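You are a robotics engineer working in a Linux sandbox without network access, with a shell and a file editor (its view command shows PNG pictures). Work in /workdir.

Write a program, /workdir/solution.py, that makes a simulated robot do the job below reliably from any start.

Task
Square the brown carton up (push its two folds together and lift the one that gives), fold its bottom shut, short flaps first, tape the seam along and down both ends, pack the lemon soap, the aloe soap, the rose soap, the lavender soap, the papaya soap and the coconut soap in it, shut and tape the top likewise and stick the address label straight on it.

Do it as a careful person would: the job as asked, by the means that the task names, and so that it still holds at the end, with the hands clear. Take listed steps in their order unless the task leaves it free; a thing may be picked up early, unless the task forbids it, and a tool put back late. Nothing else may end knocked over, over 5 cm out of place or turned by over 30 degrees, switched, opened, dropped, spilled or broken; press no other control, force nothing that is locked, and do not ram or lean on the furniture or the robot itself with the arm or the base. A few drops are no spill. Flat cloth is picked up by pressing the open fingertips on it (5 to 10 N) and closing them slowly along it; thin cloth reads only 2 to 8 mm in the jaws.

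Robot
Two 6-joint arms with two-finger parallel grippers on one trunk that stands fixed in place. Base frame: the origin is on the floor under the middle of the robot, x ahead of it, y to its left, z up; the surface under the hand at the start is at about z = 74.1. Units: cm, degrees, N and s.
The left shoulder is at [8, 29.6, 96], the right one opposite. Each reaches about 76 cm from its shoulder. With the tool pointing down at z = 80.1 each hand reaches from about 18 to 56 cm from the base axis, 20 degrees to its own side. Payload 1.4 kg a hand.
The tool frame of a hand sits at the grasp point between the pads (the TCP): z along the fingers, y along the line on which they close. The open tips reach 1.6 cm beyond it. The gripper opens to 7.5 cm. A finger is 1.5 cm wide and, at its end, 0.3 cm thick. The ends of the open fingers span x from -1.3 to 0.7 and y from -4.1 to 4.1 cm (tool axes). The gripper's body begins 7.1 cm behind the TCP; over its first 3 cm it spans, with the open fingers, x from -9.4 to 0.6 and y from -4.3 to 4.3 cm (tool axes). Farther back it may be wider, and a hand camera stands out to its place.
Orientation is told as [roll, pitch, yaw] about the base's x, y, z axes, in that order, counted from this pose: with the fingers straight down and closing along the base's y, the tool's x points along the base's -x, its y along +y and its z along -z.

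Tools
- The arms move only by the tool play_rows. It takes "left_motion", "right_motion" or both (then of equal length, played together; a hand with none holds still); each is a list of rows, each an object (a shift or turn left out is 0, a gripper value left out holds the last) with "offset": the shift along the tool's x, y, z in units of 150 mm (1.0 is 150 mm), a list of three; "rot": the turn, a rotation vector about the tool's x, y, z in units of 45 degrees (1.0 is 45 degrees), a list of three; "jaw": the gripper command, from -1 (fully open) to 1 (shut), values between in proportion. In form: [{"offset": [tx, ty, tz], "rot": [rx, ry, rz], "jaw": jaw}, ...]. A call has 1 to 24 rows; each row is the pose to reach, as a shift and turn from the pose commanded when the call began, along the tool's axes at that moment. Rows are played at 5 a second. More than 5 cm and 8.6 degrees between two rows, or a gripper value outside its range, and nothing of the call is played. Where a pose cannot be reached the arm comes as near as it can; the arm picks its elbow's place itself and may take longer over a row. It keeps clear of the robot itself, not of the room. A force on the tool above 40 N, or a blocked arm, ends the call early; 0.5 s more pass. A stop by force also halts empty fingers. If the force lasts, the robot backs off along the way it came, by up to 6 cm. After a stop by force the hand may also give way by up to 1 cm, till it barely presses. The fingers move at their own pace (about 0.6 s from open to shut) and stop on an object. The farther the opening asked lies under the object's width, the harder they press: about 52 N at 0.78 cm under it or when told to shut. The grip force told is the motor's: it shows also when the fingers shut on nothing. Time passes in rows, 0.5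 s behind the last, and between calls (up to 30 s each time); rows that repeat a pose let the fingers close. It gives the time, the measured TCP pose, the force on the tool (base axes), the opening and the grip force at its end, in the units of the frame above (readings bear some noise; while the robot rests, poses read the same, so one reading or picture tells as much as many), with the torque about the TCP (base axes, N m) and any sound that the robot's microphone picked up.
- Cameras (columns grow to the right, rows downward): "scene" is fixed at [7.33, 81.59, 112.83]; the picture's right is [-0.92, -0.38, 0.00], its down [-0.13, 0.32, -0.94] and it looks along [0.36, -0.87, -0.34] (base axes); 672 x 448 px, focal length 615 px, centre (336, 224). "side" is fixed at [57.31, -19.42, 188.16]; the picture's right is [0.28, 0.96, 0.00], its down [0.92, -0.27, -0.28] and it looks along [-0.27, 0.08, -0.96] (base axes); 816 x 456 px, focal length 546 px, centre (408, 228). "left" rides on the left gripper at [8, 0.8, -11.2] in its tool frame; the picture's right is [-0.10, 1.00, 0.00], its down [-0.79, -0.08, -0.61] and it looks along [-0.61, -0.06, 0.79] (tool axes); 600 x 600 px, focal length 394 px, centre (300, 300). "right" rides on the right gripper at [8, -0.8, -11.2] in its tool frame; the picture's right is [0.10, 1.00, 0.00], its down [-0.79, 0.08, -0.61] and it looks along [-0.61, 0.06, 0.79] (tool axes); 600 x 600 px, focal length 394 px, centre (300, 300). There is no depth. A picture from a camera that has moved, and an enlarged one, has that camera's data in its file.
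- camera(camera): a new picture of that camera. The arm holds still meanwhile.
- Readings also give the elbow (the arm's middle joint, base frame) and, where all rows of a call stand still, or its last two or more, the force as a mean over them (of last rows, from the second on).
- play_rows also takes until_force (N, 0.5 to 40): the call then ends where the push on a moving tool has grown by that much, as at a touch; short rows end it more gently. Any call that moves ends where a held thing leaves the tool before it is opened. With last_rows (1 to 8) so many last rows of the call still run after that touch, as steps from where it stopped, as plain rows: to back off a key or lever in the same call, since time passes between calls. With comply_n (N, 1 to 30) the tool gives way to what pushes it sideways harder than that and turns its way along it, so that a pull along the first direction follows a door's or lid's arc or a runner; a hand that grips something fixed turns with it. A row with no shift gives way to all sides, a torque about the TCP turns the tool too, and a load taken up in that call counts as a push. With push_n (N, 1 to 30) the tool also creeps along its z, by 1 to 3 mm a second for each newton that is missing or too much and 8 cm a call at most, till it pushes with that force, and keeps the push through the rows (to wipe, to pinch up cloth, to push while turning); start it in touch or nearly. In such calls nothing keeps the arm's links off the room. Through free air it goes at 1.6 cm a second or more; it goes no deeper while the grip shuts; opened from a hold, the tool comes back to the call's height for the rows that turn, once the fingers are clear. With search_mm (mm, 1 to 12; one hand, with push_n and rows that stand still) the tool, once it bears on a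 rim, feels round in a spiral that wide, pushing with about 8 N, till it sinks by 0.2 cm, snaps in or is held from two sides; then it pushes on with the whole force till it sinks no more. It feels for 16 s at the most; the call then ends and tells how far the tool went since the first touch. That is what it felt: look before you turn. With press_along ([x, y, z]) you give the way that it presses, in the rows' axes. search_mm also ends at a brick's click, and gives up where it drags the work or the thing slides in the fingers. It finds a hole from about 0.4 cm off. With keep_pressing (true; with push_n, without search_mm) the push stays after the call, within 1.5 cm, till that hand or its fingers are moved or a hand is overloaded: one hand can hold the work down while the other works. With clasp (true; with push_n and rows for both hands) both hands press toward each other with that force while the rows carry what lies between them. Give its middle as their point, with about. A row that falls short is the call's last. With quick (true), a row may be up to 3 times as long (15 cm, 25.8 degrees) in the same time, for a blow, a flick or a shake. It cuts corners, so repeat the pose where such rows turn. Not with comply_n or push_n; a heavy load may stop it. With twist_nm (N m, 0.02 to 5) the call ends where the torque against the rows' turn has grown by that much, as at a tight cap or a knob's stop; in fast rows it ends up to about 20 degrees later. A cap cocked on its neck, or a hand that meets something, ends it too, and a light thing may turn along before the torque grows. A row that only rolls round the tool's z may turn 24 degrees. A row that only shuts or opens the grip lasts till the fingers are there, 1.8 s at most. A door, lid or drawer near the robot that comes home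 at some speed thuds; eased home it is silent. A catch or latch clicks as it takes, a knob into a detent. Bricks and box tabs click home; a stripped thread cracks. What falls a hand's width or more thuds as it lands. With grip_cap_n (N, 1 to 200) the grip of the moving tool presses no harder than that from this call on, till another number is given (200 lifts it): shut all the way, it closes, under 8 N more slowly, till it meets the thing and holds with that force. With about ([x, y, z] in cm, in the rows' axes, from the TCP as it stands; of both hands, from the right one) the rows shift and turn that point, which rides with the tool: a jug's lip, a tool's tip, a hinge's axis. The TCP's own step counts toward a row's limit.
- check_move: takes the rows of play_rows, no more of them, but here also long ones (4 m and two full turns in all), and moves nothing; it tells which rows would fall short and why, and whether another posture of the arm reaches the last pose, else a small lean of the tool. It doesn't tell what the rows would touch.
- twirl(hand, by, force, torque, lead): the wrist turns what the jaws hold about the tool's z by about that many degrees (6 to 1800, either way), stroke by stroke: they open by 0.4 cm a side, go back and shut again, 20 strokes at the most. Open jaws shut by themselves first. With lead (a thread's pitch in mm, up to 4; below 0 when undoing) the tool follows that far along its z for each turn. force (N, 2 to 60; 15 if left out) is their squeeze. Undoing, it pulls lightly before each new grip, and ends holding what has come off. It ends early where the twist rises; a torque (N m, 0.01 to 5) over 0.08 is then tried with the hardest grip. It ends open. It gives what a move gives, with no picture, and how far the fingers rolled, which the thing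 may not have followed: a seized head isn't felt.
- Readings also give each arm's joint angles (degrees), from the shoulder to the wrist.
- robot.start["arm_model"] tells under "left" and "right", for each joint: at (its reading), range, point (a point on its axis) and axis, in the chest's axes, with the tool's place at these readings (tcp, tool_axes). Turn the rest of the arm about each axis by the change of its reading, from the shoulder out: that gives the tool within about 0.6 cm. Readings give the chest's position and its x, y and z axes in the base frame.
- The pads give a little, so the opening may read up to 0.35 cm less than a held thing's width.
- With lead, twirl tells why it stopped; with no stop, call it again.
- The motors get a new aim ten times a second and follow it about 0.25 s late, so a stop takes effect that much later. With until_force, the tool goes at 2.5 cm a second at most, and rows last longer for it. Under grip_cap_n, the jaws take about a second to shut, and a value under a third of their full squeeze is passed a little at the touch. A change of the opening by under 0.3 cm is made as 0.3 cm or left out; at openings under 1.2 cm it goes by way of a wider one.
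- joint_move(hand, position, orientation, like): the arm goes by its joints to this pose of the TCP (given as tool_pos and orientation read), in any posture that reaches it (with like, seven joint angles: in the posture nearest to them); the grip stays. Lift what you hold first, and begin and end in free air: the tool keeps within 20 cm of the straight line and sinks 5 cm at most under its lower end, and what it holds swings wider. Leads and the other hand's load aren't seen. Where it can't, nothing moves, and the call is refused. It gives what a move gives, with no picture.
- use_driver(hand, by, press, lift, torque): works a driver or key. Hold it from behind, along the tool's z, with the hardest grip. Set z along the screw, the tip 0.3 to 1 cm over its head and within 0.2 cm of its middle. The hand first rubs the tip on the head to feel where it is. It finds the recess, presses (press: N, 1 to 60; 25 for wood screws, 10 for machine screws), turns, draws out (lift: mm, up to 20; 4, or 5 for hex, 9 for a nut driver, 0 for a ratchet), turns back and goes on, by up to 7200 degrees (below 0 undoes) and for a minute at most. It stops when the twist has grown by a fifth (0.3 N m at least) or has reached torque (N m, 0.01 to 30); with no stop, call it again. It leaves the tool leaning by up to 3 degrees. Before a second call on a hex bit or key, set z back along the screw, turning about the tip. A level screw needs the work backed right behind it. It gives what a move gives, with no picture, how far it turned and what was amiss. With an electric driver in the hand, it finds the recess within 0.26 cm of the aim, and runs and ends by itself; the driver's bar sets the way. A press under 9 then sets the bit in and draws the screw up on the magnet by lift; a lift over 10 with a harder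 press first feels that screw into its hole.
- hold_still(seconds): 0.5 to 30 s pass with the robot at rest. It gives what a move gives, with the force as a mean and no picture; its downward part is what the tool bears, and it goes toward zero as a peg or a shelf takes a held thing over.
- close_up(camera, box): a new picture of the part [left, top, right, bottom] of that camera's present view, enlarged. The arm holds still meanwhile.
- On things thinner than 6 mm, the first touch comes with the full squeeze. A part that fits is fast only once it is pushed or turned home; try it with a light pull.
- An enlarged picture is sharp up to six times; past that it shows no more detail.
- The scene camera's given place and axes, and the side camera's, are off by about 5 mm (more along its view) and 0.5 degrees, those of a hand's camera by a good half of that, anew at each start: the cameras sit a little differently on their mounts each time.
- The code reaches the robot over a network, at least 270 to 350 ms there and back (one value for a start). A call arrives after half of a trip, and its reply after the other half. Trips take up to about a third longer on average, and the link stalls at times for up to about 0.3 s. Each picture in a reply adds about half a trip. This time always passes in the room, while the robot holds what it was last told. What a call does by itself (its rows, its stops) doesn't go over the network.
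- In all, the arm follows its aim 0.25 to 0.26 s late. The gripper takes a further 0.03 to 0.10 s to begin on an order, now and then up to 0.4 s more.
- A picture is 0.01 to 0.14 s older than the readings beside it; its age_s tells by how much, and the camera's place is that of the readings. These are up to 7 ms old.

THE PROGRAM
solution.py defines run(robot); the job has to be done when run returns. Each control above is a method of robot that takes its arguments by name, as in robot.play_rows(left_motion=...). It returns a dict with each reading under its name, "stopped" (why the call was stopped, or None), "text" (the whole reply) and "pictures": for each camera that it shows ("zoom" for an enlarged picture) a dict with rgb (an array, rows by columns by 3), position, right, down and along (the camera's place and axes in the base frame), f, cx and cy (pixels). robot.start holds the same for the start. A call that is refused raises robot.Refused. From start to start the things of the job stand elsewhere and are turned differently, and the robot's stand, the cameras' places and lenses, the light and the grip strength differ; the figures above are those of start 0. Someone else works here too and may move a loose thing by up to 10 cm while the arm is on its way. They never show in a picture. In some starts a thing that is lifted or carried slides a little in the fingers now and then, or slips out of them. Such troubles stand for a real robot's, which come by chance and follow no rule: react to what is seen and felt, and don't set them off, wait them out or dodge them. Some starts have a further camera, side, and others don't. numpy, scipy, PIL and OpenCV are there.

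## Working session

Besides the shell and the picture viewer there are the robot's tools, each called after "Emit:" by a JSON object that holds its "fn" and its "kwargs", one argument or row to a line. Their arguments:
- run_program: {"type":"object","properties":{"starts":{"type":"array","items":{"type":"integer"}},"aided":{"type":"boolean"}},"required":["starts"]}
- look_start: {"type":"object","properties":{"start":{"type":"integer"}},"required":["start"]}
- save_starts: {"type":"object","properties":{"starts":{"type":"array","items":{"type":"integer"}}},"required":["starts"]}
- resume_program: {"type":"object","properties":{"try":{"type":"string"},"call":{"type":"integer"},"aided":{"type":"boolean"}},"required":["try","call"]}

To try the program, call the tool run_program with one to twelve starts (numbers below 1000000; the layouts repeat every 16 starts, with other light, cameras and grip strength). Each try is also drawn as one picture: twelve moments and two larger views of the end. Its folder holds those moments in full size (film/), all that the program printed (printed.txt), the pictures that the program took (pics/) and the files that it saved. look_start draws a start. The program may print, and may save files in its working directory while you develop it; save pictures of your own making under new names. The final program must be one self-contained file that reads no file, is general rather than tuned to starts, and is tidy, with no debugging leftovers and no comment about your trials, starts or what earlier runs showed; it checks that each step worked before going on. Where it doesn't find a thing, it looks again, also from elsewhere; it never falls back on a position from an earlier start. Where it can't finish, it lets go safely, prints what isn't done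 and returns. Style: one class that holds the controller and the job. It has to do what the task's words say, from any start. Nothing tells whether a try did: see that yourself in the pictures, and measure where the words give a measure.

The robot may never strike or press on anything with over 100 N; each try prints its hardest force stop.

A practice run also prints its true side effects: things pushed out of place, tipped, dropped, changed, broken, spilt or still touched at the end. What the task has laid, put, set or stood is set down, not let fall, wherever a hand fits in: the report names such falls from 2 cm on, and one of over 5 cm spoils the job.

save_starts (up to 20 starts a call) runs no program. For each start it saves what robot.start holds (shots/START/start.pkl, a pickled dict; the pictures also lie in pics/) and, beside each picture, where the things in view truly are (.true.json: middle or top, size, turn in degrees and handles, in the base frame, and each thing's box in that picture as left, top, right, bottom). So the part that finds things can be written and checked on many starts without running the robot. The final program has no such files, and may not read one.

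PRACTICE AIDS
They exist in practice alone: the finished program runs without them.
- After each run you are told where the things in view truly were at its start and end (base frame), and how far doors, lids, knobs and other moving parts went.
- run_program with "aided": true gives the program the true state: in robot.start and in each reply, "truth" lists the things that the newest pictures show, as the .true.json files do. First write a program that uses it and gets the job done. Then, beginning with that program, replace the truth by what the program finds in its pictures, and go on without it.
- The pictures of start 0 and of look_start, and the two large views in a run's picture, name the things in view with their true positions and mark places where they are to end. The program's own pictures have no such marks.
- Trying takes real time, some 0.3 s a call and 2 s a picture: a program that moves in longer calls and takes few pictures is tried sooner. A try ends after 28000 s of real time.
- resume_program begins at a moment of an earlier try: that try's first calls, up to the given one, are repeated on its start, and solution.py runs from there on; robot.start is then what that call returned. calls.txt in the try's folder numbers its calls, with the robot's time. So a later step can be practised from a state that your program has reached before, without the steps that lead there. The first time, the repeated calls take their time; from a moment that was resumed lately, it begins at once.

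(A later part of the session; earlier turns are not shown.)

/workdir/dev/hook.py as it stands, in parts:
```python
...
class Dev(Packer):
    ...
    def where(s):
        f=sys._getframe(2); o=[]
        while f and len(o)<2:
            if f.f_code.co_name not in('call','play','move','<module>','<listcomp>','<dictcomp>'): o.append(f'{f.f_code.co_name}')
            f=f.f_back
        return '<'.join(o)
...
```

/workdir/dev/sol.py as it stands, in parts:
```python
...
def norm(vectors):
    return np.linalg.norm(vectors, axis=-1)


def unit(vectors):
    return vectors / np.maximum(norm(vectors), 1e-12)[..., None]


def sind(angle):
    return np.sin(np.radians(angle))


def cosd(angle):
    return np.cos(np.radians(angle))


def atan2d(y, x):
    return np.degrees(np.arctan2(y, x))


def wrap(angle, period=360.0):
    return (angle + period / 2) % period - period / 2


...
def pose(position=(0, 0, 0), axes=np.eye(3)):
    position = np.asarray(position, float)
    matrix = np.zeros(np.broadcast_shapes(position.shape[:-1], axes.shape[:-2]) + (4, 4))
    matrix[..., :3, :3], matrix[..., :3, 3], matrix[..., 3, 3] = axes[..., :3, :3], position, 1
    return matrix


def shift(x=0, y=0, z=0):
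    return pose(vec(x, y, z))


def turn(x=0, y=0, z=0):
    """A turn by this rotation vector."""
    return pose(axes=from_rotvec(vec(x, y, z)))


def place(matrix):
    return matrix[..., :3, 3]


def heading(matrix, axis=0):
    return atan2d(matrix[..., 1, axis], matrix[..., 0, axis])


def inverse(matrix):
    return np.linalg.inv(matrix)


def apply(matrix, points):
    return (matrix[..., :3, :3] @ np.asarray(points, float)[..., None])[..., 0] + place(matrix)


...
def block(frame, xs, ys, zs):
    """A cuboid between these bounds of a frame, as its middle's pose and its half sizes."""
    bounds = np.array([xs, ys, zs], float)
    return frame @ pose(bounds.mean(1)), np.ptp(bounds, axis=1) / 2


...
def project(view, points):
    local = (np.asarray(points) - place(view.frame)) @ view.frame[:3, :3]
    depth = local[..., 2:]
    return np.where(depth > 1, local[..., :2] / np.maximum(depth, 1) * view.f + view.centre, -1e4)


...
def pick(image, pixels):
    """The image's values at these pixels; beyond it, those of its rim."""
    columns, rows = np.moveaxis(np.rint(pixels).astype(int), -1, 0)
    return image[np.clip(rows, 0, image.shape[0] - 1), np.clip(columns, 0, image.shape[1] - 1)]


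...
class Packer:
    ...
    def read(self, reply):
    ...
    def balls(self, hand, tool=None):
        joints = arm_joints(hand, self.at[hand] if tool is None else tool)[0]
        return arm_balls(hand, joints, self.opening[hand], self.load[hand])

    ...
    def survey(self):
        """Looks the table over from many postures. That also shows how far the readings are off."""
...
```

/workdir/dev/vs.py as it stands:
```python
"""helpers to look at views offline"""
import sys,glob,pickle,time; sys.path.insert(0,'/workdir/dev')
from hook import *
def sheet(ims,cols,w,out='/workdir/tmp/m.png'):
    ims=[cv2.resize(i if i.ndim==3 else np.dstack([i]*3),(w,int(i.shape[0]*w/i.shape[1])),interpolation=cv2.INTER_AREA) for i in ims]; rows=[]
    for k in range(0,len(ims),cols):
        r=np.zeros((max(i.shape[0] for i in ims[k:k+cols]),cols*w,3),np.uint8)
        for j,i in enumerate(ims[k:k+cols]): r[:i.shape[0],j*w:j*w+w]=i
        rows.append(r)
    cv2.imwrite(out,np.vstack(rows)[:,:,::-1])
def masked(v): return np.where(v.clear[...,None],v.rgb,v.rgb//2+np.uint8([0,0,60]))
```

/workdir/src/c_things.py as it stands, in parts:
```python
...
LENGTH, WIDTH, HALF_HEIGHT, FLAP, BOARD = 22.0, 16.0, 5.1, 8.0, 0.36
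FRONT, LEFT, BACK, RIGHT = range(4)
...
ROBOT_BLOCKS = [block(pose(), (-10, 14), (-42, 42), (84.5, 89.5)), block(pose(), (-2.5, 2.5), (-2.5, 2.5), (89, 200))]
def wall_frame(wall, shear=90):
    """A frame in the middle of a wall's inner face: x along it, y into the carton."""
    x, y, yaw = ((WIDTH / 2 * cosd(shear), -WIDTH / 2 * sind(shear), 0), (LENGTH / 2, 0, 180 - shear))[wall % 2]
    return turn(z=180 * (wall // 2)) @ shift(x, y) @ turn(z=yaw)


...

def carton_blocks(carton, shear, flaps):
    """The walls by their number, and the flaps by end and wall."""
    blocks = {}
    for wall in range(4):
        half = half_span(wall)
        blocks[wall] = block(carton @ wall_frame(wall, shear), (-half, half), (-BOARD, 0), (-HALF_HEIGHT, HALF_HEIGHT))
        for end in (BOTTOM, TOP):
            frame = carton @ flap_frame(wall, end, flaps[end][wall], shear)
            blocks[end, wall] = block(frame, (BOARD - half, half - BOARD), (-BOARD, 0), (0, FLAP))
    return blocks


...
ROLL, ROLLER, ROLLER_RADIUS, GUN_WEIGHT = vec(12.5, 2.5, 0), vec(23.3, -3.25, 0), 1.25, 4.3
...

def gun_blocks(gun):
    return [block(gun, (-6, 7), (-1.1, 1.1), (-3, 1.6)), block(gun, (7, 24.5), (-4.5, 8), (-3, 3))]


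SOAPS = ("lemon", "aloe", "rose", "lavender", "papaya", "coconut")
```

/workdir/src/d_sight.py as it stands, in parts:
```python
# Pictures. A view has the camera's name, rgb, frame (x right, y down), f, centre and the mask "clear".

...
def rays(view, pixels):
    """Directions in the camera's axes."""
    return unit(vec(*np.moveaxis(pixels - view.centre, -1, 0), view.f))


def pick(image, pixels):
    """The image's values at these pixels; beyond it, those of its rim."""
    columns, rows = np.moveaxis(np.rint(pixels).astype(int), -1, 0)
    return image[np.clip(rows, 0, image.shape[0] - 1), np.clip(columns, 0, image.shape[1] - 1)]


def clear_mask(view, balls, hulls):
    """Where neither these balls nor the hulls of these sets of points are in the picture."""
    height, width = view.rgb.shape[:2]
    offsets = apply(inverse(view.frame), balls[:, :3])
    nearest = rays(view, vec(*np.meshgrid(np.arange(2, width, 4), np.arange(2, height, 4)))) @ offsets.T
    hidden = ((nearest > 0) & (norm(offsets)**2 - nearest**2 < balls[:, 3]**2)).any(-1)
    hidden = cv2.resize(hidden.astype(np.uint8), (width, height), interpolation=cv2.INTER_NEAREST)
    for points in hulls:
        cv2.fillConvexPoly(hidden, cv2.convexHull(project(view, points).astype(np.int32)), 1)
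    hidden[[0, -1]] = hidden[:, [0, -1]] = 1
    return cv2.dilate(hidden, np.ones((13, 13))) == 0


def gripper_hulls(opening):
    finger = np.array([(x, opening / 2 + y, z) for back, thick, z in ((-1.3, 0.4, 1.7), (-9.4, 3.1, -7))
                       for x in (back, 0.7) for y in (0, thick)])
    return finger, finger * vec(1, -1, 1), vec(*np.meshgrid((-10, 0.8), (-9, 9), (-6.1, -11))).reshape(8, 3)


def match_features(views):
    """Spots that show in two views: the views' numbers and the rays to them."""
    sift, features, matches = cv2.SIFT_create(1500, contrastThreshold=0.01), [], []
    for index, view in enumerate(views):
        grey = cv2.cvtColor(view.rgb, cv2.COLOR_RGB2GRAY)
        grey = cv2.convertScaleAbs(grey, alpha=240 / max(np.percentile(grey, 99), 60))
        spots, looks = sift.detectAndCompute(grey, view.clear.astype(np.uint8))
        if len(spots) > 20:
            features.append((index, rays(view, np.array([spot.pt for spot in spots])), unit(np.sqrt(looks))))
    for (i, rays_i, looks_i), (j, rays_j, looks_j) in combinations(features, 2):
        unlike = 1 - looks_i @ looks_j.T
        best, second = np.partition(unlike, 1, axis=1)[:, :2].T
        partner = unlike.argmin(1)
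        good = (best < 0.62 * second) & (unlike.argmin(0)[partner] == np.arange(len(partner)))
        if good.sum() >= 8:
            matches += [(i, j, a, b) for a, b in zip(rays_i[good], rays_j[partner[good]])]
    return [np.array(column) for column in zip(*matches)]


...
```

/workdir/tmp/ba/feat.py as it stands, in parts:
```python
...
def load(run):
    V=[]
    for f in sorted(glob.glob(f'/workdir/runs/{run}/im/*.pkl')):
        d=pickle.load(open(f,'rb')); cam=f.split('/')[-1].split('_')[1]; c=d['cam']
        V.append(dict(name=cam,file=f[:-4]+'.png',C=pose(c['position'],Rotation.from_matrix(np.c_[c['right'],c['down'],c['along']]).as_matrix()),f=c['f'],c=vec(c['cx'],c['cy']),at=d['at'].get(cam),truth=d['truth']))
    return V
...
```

```bash
cd /workdir && cat >> dev/vs.py <<'E'
import json
def layout(i):
    """true places of a layout"""
    i%=16
    T={t['name']:t for f in glob.glob(f'/workdir/shots/{i}/pics/*.true.json') for t in json.load(open(f))['things']}
    c=T['brown carton']; l=T['address label']; table=np.mean([c['centre'][2]-.18,c['foot_top_z'][0],l['centre'][2]-8.61])
    flat=pose((*c['centre'][:2],table),turn(z=c['yaw']+90)); label=pose(l['centre'],turn(z=l['yaw']+90))
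    soaps={n:(pose(T[n+' soap']['centre'],turn(z=T[n+' soap']['yaw']+90)),np.array(T[n+' soap']['size'])[[1,0,2]]/2) for n in SOAPS}
    return SimpleNamespace(table=table,flat=flat,label=label,gun=label@shift(-11.2,12,-4.6),soaps=soaps)
def surveyed(i):
    return pickle.load(open(glob.glob(f'/workdir/runs/05[567]_start{i}/survey.pkl')[0],'rb'))
def ortho(v,frame,xs,ys,k=10):
    P=apply(frame,vec(*np.meshgrid(np.arange(xs[1],xs[0],-1/k),np.arange(ys[1],ys[0],-1/k),indexing='ij'),0)); u=project(v,P)
    return cv2.remap(v.rgb,u.astype(np.float32),None,cv2.INTER_LINEAR),pick(v.clear,u),-unit(P-place(v.frame))[...,2]
E
python3 - <<'E'
import sys; sys.path.insert(0,'/workdir/dev')
from vs import *
np.set_printoptions(precision=2); E=[]; ims=[]; G=[]
for i in range(16):
    V,sp,e,T=surveyed(i); L=layout(i); E.append(np.r_[e['left'],e['right']])
    if 'red tape gun' in T: G.append(apply(inverse(L.label),T['red tape gun']['handles'][0]))
    if i%4==1:
        O=[ortho(v,shift(z=L.table+4.2),(15,82),(-78,62),6.5) for v in V if v.camera in SIDE]; w=np.array([o[1]*o[2]**16 for o in O])+1e-9
        ims.append(((np.array([o[0] for o in O])*w[...,None]).sum(0)/w.sum(0)[...,None]).astype(np.uint8))
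E=np.array(E); print(E.mean(0).reshape(2,18)); print(E.std(0).reshape(2,18)); print([round(np.corrcoef(E[:,k],E[:,18+k])[0,1],1) for k in range(6,18)]); print(np.mean(G,0),np.std(G,0))
sheet(ims,2,910)
E
grep -h "^{" runs/05[567]*/log.txt | tr -d "'{}a-z:" | tr '\n' ';'
```

```text
[[-0.01  0.12  0.15  0.02  0.03  0.03  0.08  0.09 -0.09  0.7   0.43  0.04  0.18 -0.03 -0.16  0.02 -0.57 -0.08]
 [ 0.04 -0.06 -0.09  0.09 -0.01 -0.03 -0.03  0.1  -0.01  0.37 -0.02  0.02  0.03  0.03 -0.2   0.08 -0.64 -0.03]]
[[0.12 0.12 0.33 0.12 0.09 0.06 0.18 0.19 0.23 1.88 1.31 1.64 0.59 0.3  0.21 0.15 0.26 0.18]
 [0.14 0.16 0.41 0.18 0.15 0.16 0.19 0.27 0.22 2.26 1.3  3.02 0.82 0.24 0.24 0.17 0.32 0.19]]
[0.3, -0.2, -0.3, -0.1, 0.5, -0.2, -0.4, 0.1, 0.2, -0.5, 0.2, -0.3]
[-11.02  12.18  -4.62] [0.07 0.07 0.04]
 1807,  1981,  20,  390 ; 2364,  1771,  241,  198 ; 3666,  2540,  341,  261 ; 1850,  1784,  265,  369 ; 2288,  1909,  199,  170 ; 3854,  2285,  476,  563 ; 2754,  2089,  139,  374 ; 2752,  1998,  83,  281 ; 2145,  2077,  145,  399 ; 1629,  1635,  65,  331 ; 3177,  1875,  327,  523 ; 2011,  2107,  108,  368 ; 1986,  2420,  238,  152 ; 2179,  2269,  176,  378 ; 1762,  2076,  290,  238 ; 1973,  2355,  321,  279 ;
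```

View /workdir/tmp/m.png

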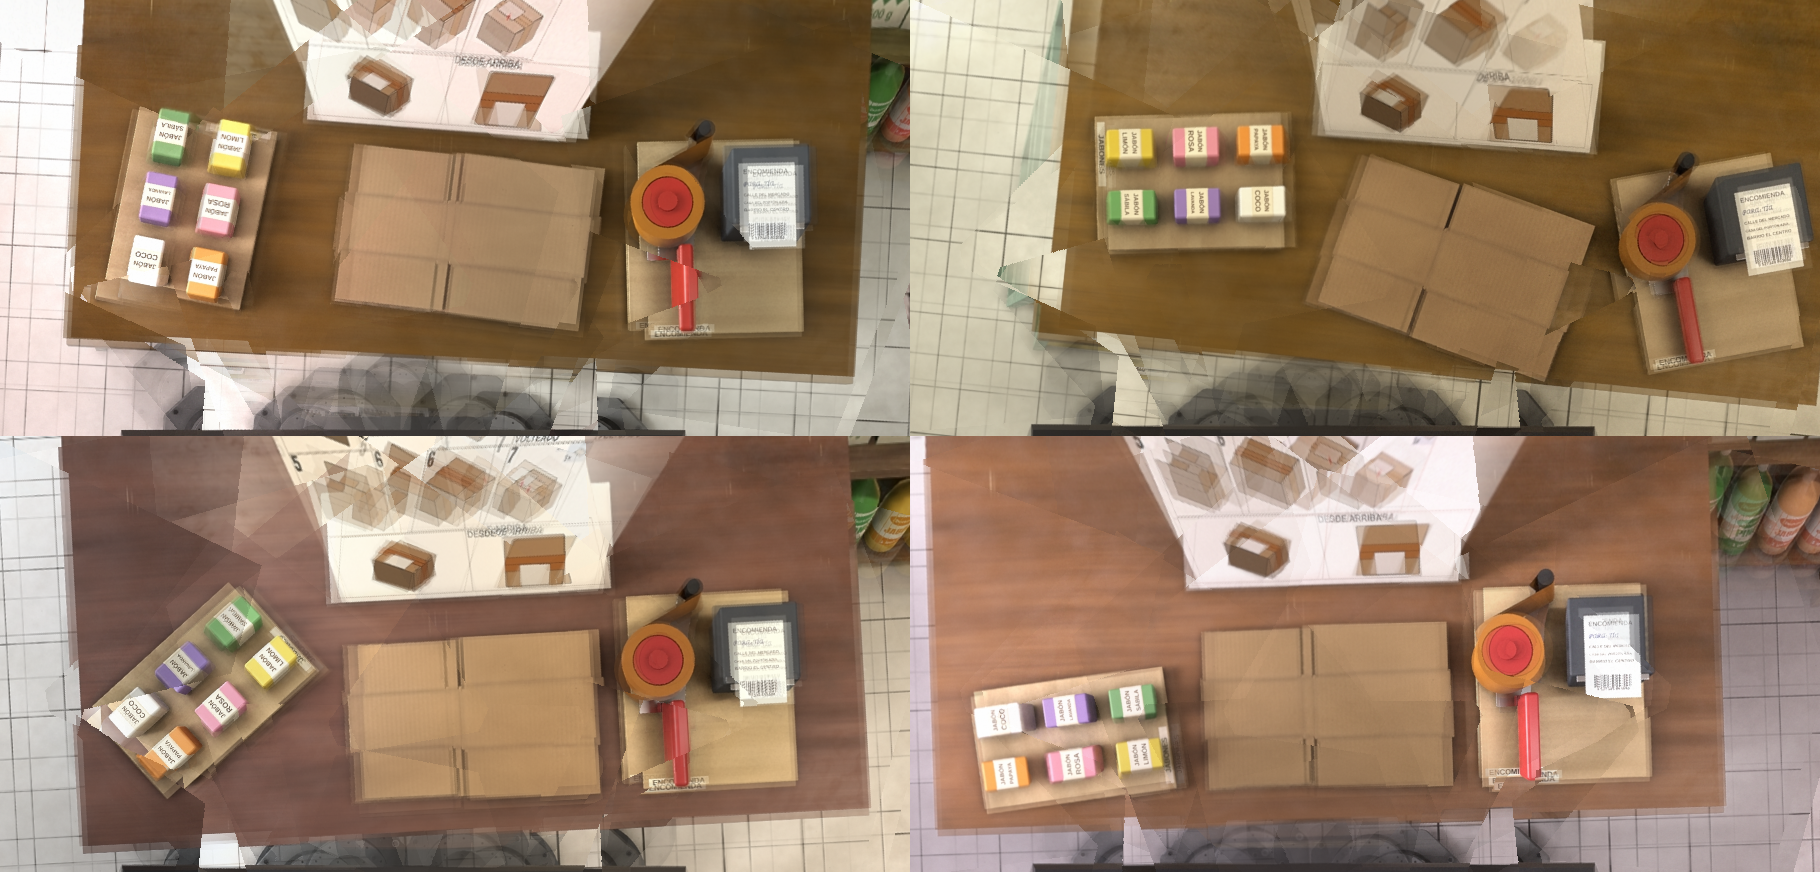

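```bash
cd /workdir && sed -i 's/shift(-11.2,12,-4.6)/shift(-11.02,12.18,-4.62)/' dev/vs.py && cat > tmp/col.py <<'E'
import sys; sys.path.insert(0,'/workdir/dev')
from vs import *
from collections import defaultdict
D=defaultdict(list); big=[]
for i in range(16):
    V,sp,e,T=surveyed(i); L=layout(i); P={}
    for n,(S,h) in L.soaps.items(): P[n]=apply(S,vec([-.8,.8,-.8,.8],[-.4,-.4,.4,.4],1)*h)
    S,h=L.soaps['rose']; P['band']=apply(S,vec([-.45,.45,-.45,.45],[-.7,-.7,.7,.7],1)*h); P['board']=apply(L.gun,vec([-3,0,2],-12,-2.85))
    P['carton']=apply(L.flat,vec([-9,0,9],-15,1.1)); P['table']=apply(L.flat,vec([15,16,17],0,0)); P['handle']=apply(L.gun,vec([-3,0,3],0,1.5)); P['hub']=apply(L.gun,ROLL+vec([-2,2,0],[0,0,2],2.5)); P['roll']=apply(L.gun,ROLL+vec([-4.6,4.6,0],[0,0,4.6],2.4))
    P['label']=apply(L.label,vec([-4,-3,-3],[3.3,3.3,-3.3],0)); P['feeder']=apply(L.label,vec([1,3,3],[4.8,4.8,-4.8],0))
    for v in V[:26]:
        g=pick(v.rgb,vec(*np.meshgrid(np.arange(220,380,6),np.arange(470,590,6)))).reshape(-1,3).mean(0)
        for n,p in P.items():
            u=project(v,p)
            if pick(v.clear,u).all() and unit(place(v.frame)-p[0])[2]>.6: c=np.median(pick(v.rgb,u),0); D[n].append([c,c/g*g.mean()])
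    if i in(3,9):
        for F,xs,ys in((S@shift(z=h[2]),(-6,6),(-6,6)),(L.gun@shift(z=1.6),(-8,26),(-19,15)),(L.label,(-10,10),(-10,10))):
            big.append(max((ortho(v,F,xs,ys,330/(xs[1]-xs[0])) for v in V[:26]),key=lambda o:(o[1]*o[2]**2).mean())[0])
for n,c in D.items():
    hsv=cv2.cvtColor(np.float32(c)/255,cv2.COLOR_RGB2HSV); hsv[...,0]=(hsv[...,0]+60)%360-60; hsv[...,1:]*=100
    print(f'{n:9s}{len(c):4d}',*[' '.join(str(np.percentile(hsv[:,k,j],[3,50,97]).round().astype(int)) for j in range(3-k))+' |' for k in (0,1)])
sheet(big,6,330)
E
python3 tmp/col.py
```

```text
lemon      77 [41 49 58] [42 56 68] [ 76  92 100] | [48 54 71] [36 51 65] |
aloe       86 [ 75  97 111] [27 35 43] [56 69 83] | [ 84 110 128] [24 32 39] |
rose       95 [-24 -10  10] [20 30 38] [ 75  92 100] | [-50 -20 272] [13 26 33] |
lavender   93 [-51 273 291] [16 26 31] [59 75 89] | [180 259 279] [14 29 34] |
coconut    72 [  3  39 200] [ 0  7 27] [ 68  96 100] | [ 42 181 217] [ 2  7 18] |
band       88 [-16   9  30] [ 9 21 33] [ 61  93 100] | [-44   2 253] [ 3 13 26] |
papaya     77 [24 30 38] [39 61 72] [ 69  93 100] | [27 32 45] [31 57 70] |
table      94 [ 7 28 36] [21 47 71] [38 50 67] | [ 9 27 41] [13 40 67] |
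carton     92 [25 30 38] [38 44 51] [54 65 75] | [29 34 38] [30 37 45] |
hub        75 [-5  1  9] [63 71 81] [51 69 84] | [-6  0 10] [61 68 77] |
roll       74 [24 28 34] [61 72 84] [53 67 83] | [25 30 35] [58 69 82] |
handle     74 [-6  1 12] [40 62 79] [59 75 92] | [-8 -1 11] [32 59 74] |
board      64 [23 33 46] [28 37 46] [56 75 88] | [34 38 45] [23 29 38] |
label      36 [-13  40 208] [ 0  6 17] [ 88  98 100] | [ 70 196 213] [ 1  7 16] |
feeder     40 [-59 150 279] [ 1  6 14] [28 32 40] | [202 212 221] [ 6 12 15] |
```

View /workdir/tmp/m.png

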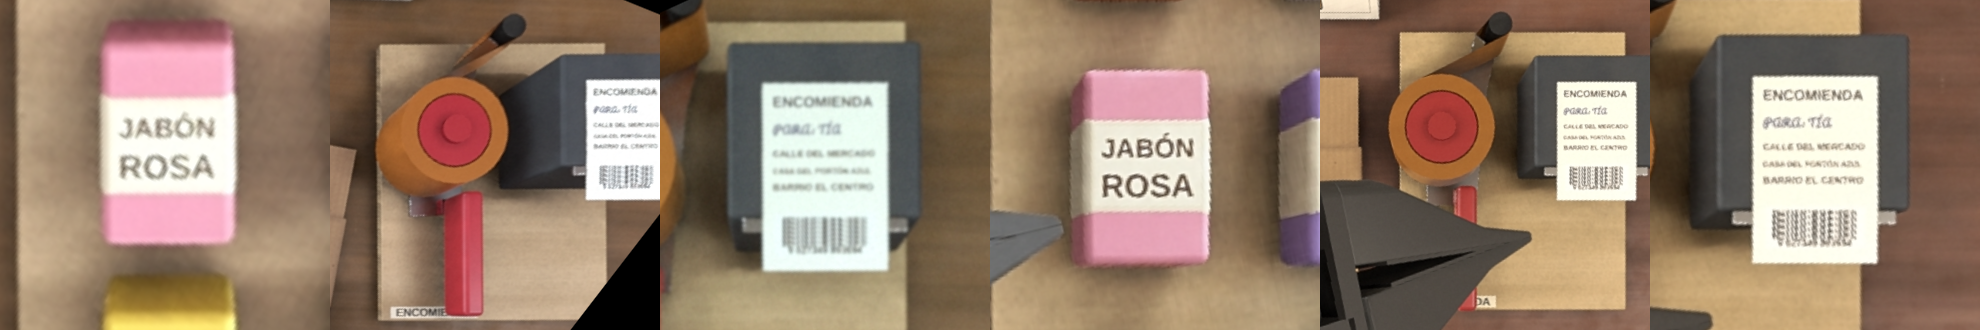

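```bash
cd /workdir && python3 - <<'E'
p='src/d_sight.py'; s=open(p).read()
a=s.index('def clear_mask'); b=s.index('def gripper_hulls')
s=s[:a]+'''def first_hit(eye, points, blocks):
    """The share of the way from the eye to each point at which a block is met."""
    points = np.swapaxes(points - eye, -1, -2).astype(np.float32)
    nearest = np.full(points.shape[:-2] + points.shape[-1:], 999, np.float32)
    for middle, half in blocks:
        back = np.swapaxes(middle[..., :3, :3], -1, -2).astype(np.float32)
        pace = 1 / (back @ points + np.float32(1e-9))
        level = back @ (place(middle) - eye).astype(np.float32)[..., None] * pace
        margin = np.abs((half - 0.04).astype(np.float32)[..., None] * pace)
        enter, leave = (level - margin).max(-2), (level + margin).min(-2)
        nearest = np.where((enter < leave) & (enter > 0), np.minimum(enter, nearest), nearest)
    return nearest


def free_range(view, blocks, balls, hulls):
    """How far each pixel sees before it meets a block or a ball; zero in the hulls of some sets of points."""
    height, width = view.rgb.shape[:2]
    eye = place(view.frame)
    sights = rays(view, vec(*np.meshgrid(np.arange(2, width, 4), np.arange(2, height, 4)))) @ view.frame[:3, :3].T
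    passing = sights @ (balls[:, :3] - eye).T
    met = (passing > 0) & (norm(balls[:, :3] - eye)**2 - passing**2 < balls[:, 3]**2)
    free = np.minimum(np.where(met, passing, 999).min(-1, initial=999), first_hit(eye, eye + sights, blocks))
    free = cv2.resize(free.astype(np.float32), (width, height), interpolation=cv2.INTER_NEAREST)
    for points in hulls:
        cv2.fillConvexPoly(free, cv2.convexHull(project(view, points).astype(np.int32)), 0)
    free[[0, -1]] = free[:, [0, -1]] = 0
    return cv2.erode(free, np.ones((11, 11)))


'''+s[b:]
s=s.replace('view.clear.astype(np.uint8)','(view.free > 200).astype(np.uint8)').replace('and the mask "clear"','and the map "free"')
s+='''

# Finding things. A shape is a list of blocks. Its marks are points in a block's own measure, -1 to 1 each way:
# (block, point, axis, weight) on an edge that runs along that axis, or (block, point, colour, weight) on a face.

COLOURS = {  # hue, saturation and brightness, each from and to
    "lemon": (44, 75, 33, 110, 50, 110), "aloe": (80, 160, 18, 110, 35, 110), "rose": (-55, 0, 11, 50, 52, 110),
    "lavender": (238, 292, 14, 110, 42, 110), "papaya": (18, 41, 45, 110, 60, 110), "coconut": (-99, 399, -9, 19, 60, 110),
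    "paper": (-99, 399, -9, 21, 58, 110), "red": (-16, 14, 42, 110, 30, 110), "tape": (19, 40, 53, 110, 20, 110),
    "dark": (-99, 399, -9, 30, -9, 46), "card": (18, 48, 20, 110, 12, 110)}


def colour_map(view, colour):
    """From 0 to 1, how well each pixel has this colour."""
    if colour not in view.maps:
        hue, saturation, value = cv2.split(cv2.cvtColor(
            (cv2.GaussianBlur(view.rgb, (0, 0), 1) / view.cast / 255).astype(np.float32), cv2.COLOR_RGB2HSV))
        channels = (hue + 60) % 360 - 60, 100 * saturation, 100 * np.minimum(value, 1)
        view.maps[colour] = np.prod([np.clip(0.5 + np.minimum(channel - low, high - channel) / 8, 0, 1) for channel, (low, high)
                                     in zip(channels, np.reshape(COLOURS[colour], (3, 2)))], 0).astype(np.float16)
    return view.maps[colour]


def edge_map(view):
    """For each of twelve directions, the distance in half pixels to the nearest straight edge that runs so."""
    if "edges" not in view.maps:
        light, *tints = cv2.split(cv2.cvtColor(view.rgb.astype(np.float32) / 255, cv2.COLOR_RGB2Lab))
        channels = [light * 2.55] + [128 + 3 * (cv2.GaussianBlur(tint, (0, 0), 1) - 10) for tint in tints]
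        detector = cv2.createLineSegmentDetector(scale=0.7, quant=0.8)
        found = [detector.detect(np.clip(channel, 0, 255).astype(np.uint8))[0] for channel in channels]
        lines = np.concatenate([np.zeros((0, 2, 2))] + [part.reshape(-1, 2, 2) for part in found if part is not None])
        runs = lines[:, 1] - lines[:, 0]
        layers = []
        for direction in range(0, 180, 15):
            chosen = (np.abs(wrap(atan2d(runs[:, 1], runs[:, 0]) - direction, 180)) < 13) & (norm(runs) > 14)
            drawing = cv2.polylines(np.ones(light.shape, np.uint8), list(np.rint(lines[chosen]).astype(np.int32)), False, 0)
            layers.append(np.minimum(2 * np.minimum(cv2.distanceTransform(drawing, cv2.DIST_L2, 3), 200), 255).astype(np.uint8))
        view.maps["edges"] = np.stack(layers, -1)
    return view.maps["edges"]


def line_marks(index, start, end, count, weight=1.0, colour=None):
    """Marks spread along a line: an edge, or a stripe of a colour."""
    kind = colour or int(np.argmax(np.abs(np.subtract(end, start))))
    return [(index, mix(vec(*start), vec(*end), (step + 0.5) / count), kind, weight) for step in range(count)]


def agreement(views, blocks, marks, blur):
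    """For a stack of shapes and each mark: in how many views it can be seen, and in how many it is borne out."""
    index, spots, kinds, _ = map(list, zip(*marks))
    frames = np.stack(np.broadcast_arrays(*[middle @ pose(axes=half[..., None] * np.eye(3)) for middle, half in blocks]), -3)
    points = apply(frames[..., index, :, :], np.array(spots))
    edges = [number for number, kind in enumerate(kinds) if kind not in COLOURS]
    runs = unit(np.swapaxes(frames, -1, -2)[..., :3][..., [index[n] for n in edges], [kinds[n] for n in edges], :])
    seen, borne = 0.0, 0.0
    for view in views:
        eye, pixels = place(view.frame), project(view, points)
        distance = norm(points - eye)
        shown = (pick(view.free, pixels) > distance).astype(float)
        if not shown.any():
            continue
        shown *= first_hit(eye, points, blocks) > 1
        proof = np.zeros(shown.shape)
        for colour in COLOURS.keys() & set(kinds):
            chosen = [kind == colour for kind in kinds]
            proof[..., chosen] = pick(colour_map(view, colour), pixels[..., chosen, :])
        if edges:
            size = distance[..., edges] / view.f
            run = project(view, points[..., edges, :] + 0.1 * runs) - pixels[..., edges, :]
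            layer = np.rint(atan2d(run[..., 1], run[..., 0]) / 15).astype(int) % 12
            proof[..., edges] = 1 / (1 + (pick(edge_map(view), pixels[..., edges, :], layer) / 2 / (blur / size + 0.5))**2)
            shown[..., edges] *= np.minimum(10 * norm(run) * size, 1)
        seen, borne = seen + shown, borne + shown * proof
    return seen + np.zeros(points.shape[:-1]), borne + np.zeros(points.shape[:-1])


def fit(views, shape, marks, guess, bounds, tries=1500):
    """The values within their bounds for which a shape agrees best with the views, and the share of it borne out."""
    random = np.random.default_rng(0)
    low, high = np.array(bounds, float).T
    weights = np.array([mark[3] for mark in marks])

    def scores(trials, blur):
        parts = np.array_split(trials.reshape(-1, len(low)), 1 + trials.size // len(low) * len(marks) // 60000)
        sums = [(borne - 0.3 * seen) @ weights for seen, borne in (agreement(views, shape(*part.T), marks, blur) for part in parts)]
        return np.concatenate(sums).reshape(trials.shape[:-1]) - (((trials - guess) / (high - low + 1e-9))**2).sum(-1)

    trials = mix(np.array(guess, float), random.uniform(low, high, (tries, len(low))), np.linspace(0, 3, tries)[:, None])
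    best = trials[np.argsort(-scores(trials, 1.2))]
    for blur, keep in zip(np.geomspace(1.2, 0.15, 26), np.geomspace(16, 1, 26).astype(int)):
        parents = best[:keep, None]
        size = (len(parents), 160 // keep, len(low))
        steps = random.normal(size=size) * (high - low) * blur / 12 * random.lognormal(0, 1, size[:2])[..., None]
        trials = parents + steps * (random.random(size) < 0.5)
        trials = np.clip(np.where(random.random(size) < 0.3 / len(low), random.uniform(low, high, size), trials), low, high)
        trials[:, 0] = parents[:, 0]
        rated = scores(trials, blur)
        best = trials[np.arange(len(trials)), rated.argmax(1)][np.argsort(-rated.max(1))]
    seen, borne = agreement(views, shape(*best[0]), marks, 0.3)
    return best[0], borne @ weights / max(seen @ weights, 0.3 * weights.sum())
'''
s=s.replace('''def pick(image, pixels):''','''def pick(image, pixels, *layers):''').replace("np.clip(columns, 0, image.shape[1] - 1)]","np.clip(columns, 0, image.shape[1] - 1), *layers)]").replace("image[np.clip(rows","image[(np.clip(rows")
s+='''

def carton_marks():
    marks = []
    for index, name in enumerate(carton_blocks(pose(), 90, np.zeros((2, 4)))):
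        for side in (-1, 1):
            marks += line_marks(index, (-1, side, 0), (1, side, 0), 2, 0.5, "card")
            if name in range(4):
                marks += line_marks(index, (side, -1, -1), (side, -1, 1), 3, 0.7)
                marks += line_marks(index, (-1, -1, side), (1, -1, side), 4, 0.7)
            else:
                marks += line_marks(index, (-1, side, 1), (1, side, 1), 4, 0.8)
                marks += [(index, vec(side, face, up), 2, 0.6) for face, up in ((1, -0.7), (-1, -0.2), (1, 0.3), (-1, 0.8))]
    return marks


def rim_marks(index, along, across, weight=1.0):
    """The four edges of a block's upper face."""
    return [mark for side in (-1, 1) for mark in line_marks(index, (-1, side, 1), (1, side, 1), along, weight)
            + line_marks(index, (side, -1, 1), (side, 1, 1), across, weight)]


def soap_marks(name):
    marks = rim_marks(0, 4, 3)
    for side in (-1, 1):
        marks += line_marks(0, (0.48 * side, -1, 1), (0.48 * side, 1, 1), 3, 0.2 if name == "coconut" else 1)
        marks += line_marks(0, (0.75 * side, -1, 1), (0.75 * side, 1, 1), 3, 2, name)
        marks += line_marks(0, (0.39 * side, -1, 1), (0.39 * side, 1, 1), 3, 0.7, "paper")
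    return marks


def label_marks():
    return rim_marks(0, 6, 4) + [mark for side in (-0.9, 0.9) for mark in line_marks(0, (-1, side, 1), (1, side, 1), 5, 1, "paper")]


def gun_marks():
    marks = rim_marks(0, 5, 1, 0.6) + line_marks(2, (0, -0.5, 1), (0, 0.5, 1), 2, 1, "dark")
    for side in (-0.6, 0.6):
        marks += line_marks(0, (-1, side, 1), (1, side, 1), 6, 1, "red")
    for radius, colour in ((0.4, "red"), (0.83, "red"), (1.08, "tape"), (1.33, "tape")):
        marks += [(1, vec(radius * cosd(angle), radius * sind(angle), 1), colour, 0.6) for angle in range(0, 360, 45)]
    return marks
'''
open(p,'w').write(s)
p='src/c_things.py'; s=open(p).read()
s=s.replace('''def gun_blocks(gun):''','''def gun_shape(gun):
    """The handle, the core of the roll and the roller."""
    return [block(gun, (-6, 6.8), (-1.1, 1.1), (-1.6, 1.6)), block(gun @ pose(ROLL), (-3.8, 3.8), (-3.8, 3.8), (-2.4, 2.4)),
            block(gun @ pose(ROLLER), (-1, 1), (-1, 1), (-2.6, 2.6))]


def gun_blocks(gun):''')
s=s.replace('''def carton_blocks(''','''def lying(ground, shear):
    """The carton's pose when its front wall lies on a frame's origin, with the top flaps toward that frame's x."""
    return ground @ pose((0, 0, BOARD), np.c_[Y, Z, X]) @ inverse(wall_frame(FRONT, shear))


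def carton_blocks(''')
open(p,'w').write(s)
E
cat >> dev/vs.py <<'E'
def upgrade(v):
    v.free=np.minimum(np.where(v.clear,999,0),free_range(v,ROBOT_BLOCKS,NO_BALLS,[])).astype(np.float32); v.maps={}
    g=pick(v.rgb,vec(*np.meshgrid(np.arange(220,380,6),np.arange(470,590,6)))).reshape(-1,3).mean(0) if v.camera in SIDE else vec(1.06,1,.96); v.cast=g/g.mean(); return v
def draw(v,blocks,marks,im=None,col=(0,255,0),lines=False):
    im=v.rgb.copy() if im is None else im
    if lines: im[edge_map(v).min(-1)==0]=(0,0,255)
    P=np.array([apply(blocks[m[0]][0],m[1]*blocks[m[0]][1]) for m in marks]); seen,borne=agreement([v],blocks,marks,.3)
    for u,a,b in zip(project(v,P),seen,borne):
        if a>0: cv2.circle(im,tuple(int(round(x)) for x in u),3,col if b>.5*a else (255,0,0),-1)
    return im
E
cat > tmp/t_fit.py <<'E'
import sys; sys.path.insert(0,'/workdir/dev')
from vs import *
np.set_printoptions(precision=2)
def best(V,c,half,n):
    G=vec(*np.meshgrid(np.linspace(-half,half,7),np.linspace(-half,half,7)),0).reshape(-1,3)+c; V=[v for v in V if v.camera in SIDE]; out=[]; need=np.ones(len(G))
    cov=[(pick(v.free,project(v,G))>norm(G-place(v.frame)))*unit(place(v.frame)-G)[:,2] for v in V]
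    for _ in range(n):
        k=int(np.argmax([c@need for c in cov])); out.append(V.pop(k)); need=need*(1-.6*cov.pop(k))
    return out
def err(T,U,per=360): d=inverse(U)@T; return np.r_[place(T)-place(U),wrap(heading(d),per)]
for i in map(int,sys.argv[1:]):
    V,sp,e,T=surveyed(i); L=layout(i); V=[upgrade(v) for v in V]; t=time.time()
    fr=lambda x,y,z,yaw: shift(x,y,z)@turn(z=yaw)
    x,q=fit(best(V,vec(40,-8,75),24,7),lambda *a:list(carton_blocks(lying(fr(*a)@shift(0,8),2),2,np.zeros((2,4))).values()),carton_marks(),(40,-8,74.5,0),[(20,58),(-30,14),(72,77.5),(-30,30)],3000)
    print(i,'carton',err(fr(*x)@shift(0,8),L.flat),round(q,2),round(time.time()-t),end=' '); z=x[2]; t=time.time()
    W=best(V,vec(42,-48,z+7),22,7)
    x,q=fit(W,lambda *a:[block(fr(*a),(-5.7,5.7),(-3.8,3.8),(-.1,0))],label_marks(),(44,-52,z+8.6,0),[(25,62),(-78,-28),(z+7.6,z+9.6),(-35,35)],6000)
    print('label',err(fr(*x),L.label),round(q,2),end=' ')
    x,q=fit(W,lambda *a:gun_shape(fr(*a)@pose(-ROLL)),gun_marks(),(44,-40,z+4,0),[(25,62),(-70,-15),(z+3.5,z+4.5),(-60,60)],6000)
    print('gun',err(fr(*x)@pose(-ROLL),L.gun),round(q,2),round(time.time()-t)); t=time.time()
    W=best(V,vec(48,30,z+4),28,8); R=[]
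    for n in SOAPS:
        x,q=fit(W,lambda x,y,h,yaw,w:[(fr(x,y,z+1.2+h/2,yaw),vec(.772*w,w/2,h/2))],soap_marks(n),(48,30,3,0,4.8),[(18,82),(0,62),(2.4,3.7),(-100,100),(4.2,5.5)],20000)
        R.append(np.r_[err(fr(x[0],x[1],z+1.2+x[2]/2,x[3]),L.soaps[n][0],180),x[4]-2*L.soaps[n][1][1],q])
    R=np.array(R); print('    soaps mean',R.mean(0),'max',abs(R).max(0)[:5],'q',R[:,5],round(time.time()-t),flush=True)
E
OMP_NUM_THREADS=1 python3 tmp/t_fit.py 0 8
```

```text
0 carton [0.07 0.14 0.32 0.18] 0.89 3 label [ 0.23  0.    0.04 -0.41] 0.97 gun [ 0.82  0.23 -0.15 -0.56] 0.96 2
    soaps mean [ 0.01  0.3   0.22  1.07 -0.08  0.93] max [0.11 0.44 0.23 4.6  0.18] q [0.93 0.9  0.96 0.92 0.9  0.93] 7
8 carton [-0.16  0.22 -0.26 -0.12] 0.91 4 label [-0.07  0.05 -0.35 -0.41] 0.94 gun [ 0.25  0.28 -0.29 -0.6 ] 0.96 2
    soaps mean [-3.45 -0.26 -0.2   1.34 -0.05  0.87] max [19.63  3.44  0.28  3.93  0.16] q [0.95 0.91 0.92 0.89 0.61 0.94] 7
```

```bash
cd /workdir && export OMP_NUM_THREADS=1 OPENBLAS_NUM_THREADS=1; (python3 tmp/t_fit.py 1 2 3 4 5 6 7 > tmp/a.txt &  python3 tmp/t_fit.py 9 10 11 12 13 14 15 > tmp/b.txt; wait); cat tmp/a.txt tmp/b.txt | sed -E 's/ +/ /g'
```

```text
1 carton [-0.19 0.04 -0.14 0.09] 0.9 3 label [-0.33 -0.14 -0.24 0.34] 0.97 gun [ 0.26 -0.24 -0.48 0.21] 0.97 1
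 soaps mean [ 2.75 -1.92 -0.11 0.25 0. 0.85] max [ 9.61 10.73 0.23 1.66 0.09] q [0.84 0.93 0.9 0.93 0.62 0.86] 7
2 carton [0.25 0.2 0.36 0.52] 0.94 3 label [0.17 0.19 0.19 0.2 ] 0.98 gun [ 0.75 0.35 0.07 -0.44] 0.96 1
 soaps mean [ 0.14 0.28 0.31 -0.09 -0.1 0.93] max [0.32 0.43 0.39 2.39 0.25] q [0.9 0.89 0.95 0.94 0.91 0.98] 6
3 carton [-0.59 -0.05 -0.26 0.45] 0.93 3 label [-0.52 -0.07 -0.3 -0.64] 0.98 gun [ 0.13 -0.06 -0.5 0.66] 0.97 1
 soaps mean [ 1.28 -1.26 -0.32 -14.78 -0.18 0.85] max [10.25 7.99 0.34 89.85 0.7 ] q [0.85 0.85 0.9 0.88 0.85 0.77] 6
4 carton [-0.53 0.14 0.28 -0.17] 0.8 3 label [-0.52 -0.09 -0.08 -0.04] 0.97 gun [ 0.09 -0.05 -0.19 1.43] 0.9 1
 soaps mean [ 6.46 -3.2 0.15 0.28 -0.09 0.83] max [20.6 14.51 0.35 1.2 0.3 ] q [0.96 0.9 0.93 0.89 0.62 0.7 ] 6
5 carton [ 0.52 -0.05 0.06 0.1 ] 0.91 3 label [ 0.19 -0.02 0.07 0.38] 0.98 gun [ 0.66 -0.02 -0.11 -0.16] 0.96 2
 soaps mean [ 1.75 3.72 0.06 -1.25 -0.01 0.86] max [ 8.9 22.32 0.15 2.98 0.17] q [0.93 0.9 0.9 0.88 0.91 0.61] 7
6 carton [-0.85 -0.11 0.17 -0.06] 0.92 3 label [-0.74 -0.06 -0.06 0.32] 0.99 gun [-0.42 -0.02 -0.12 -0.04] 0.97 1
 soaps mean [-0.85 -0.12 0.04 -0.18 -0.05 0.94] max [0.95 0.19 0.09 1.22 0.19] q [0.97 0.91 0.95 0.92 0.92 0.95] 6
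7 carton [ 0.27 -0.19 -0.35 -0.03] 0.93 3 label [ 0.39 -0.35 -0.5 -0.22] 0.99 gun [ 0.75 -0.1 -0.42 0.33] 0.96 1
 soaps mean [ 0.09 0.01 -0.37 0.84 0.06 0.88] max [0.33 0.08 0.47 2.18 0.17] q [0.93 0.93 0.83 0.91 0.76 0.94] 7Traceback (most recent call last):
  File "/workdir/tmp/t_fit.py", line 2, in <module>
    from vs import *
  File "/workdir/dev/vs.py", line 3, in <module>
    from hook import *
  File "/workdir/dev/hook.py", line 6, in <module>
    np.set_printoptions(precision=1, suppress=True, linewidth=200, legacy='1.25')
    ^^
NameError: name 'np' is not defined. Did you mean: 'p'?
```

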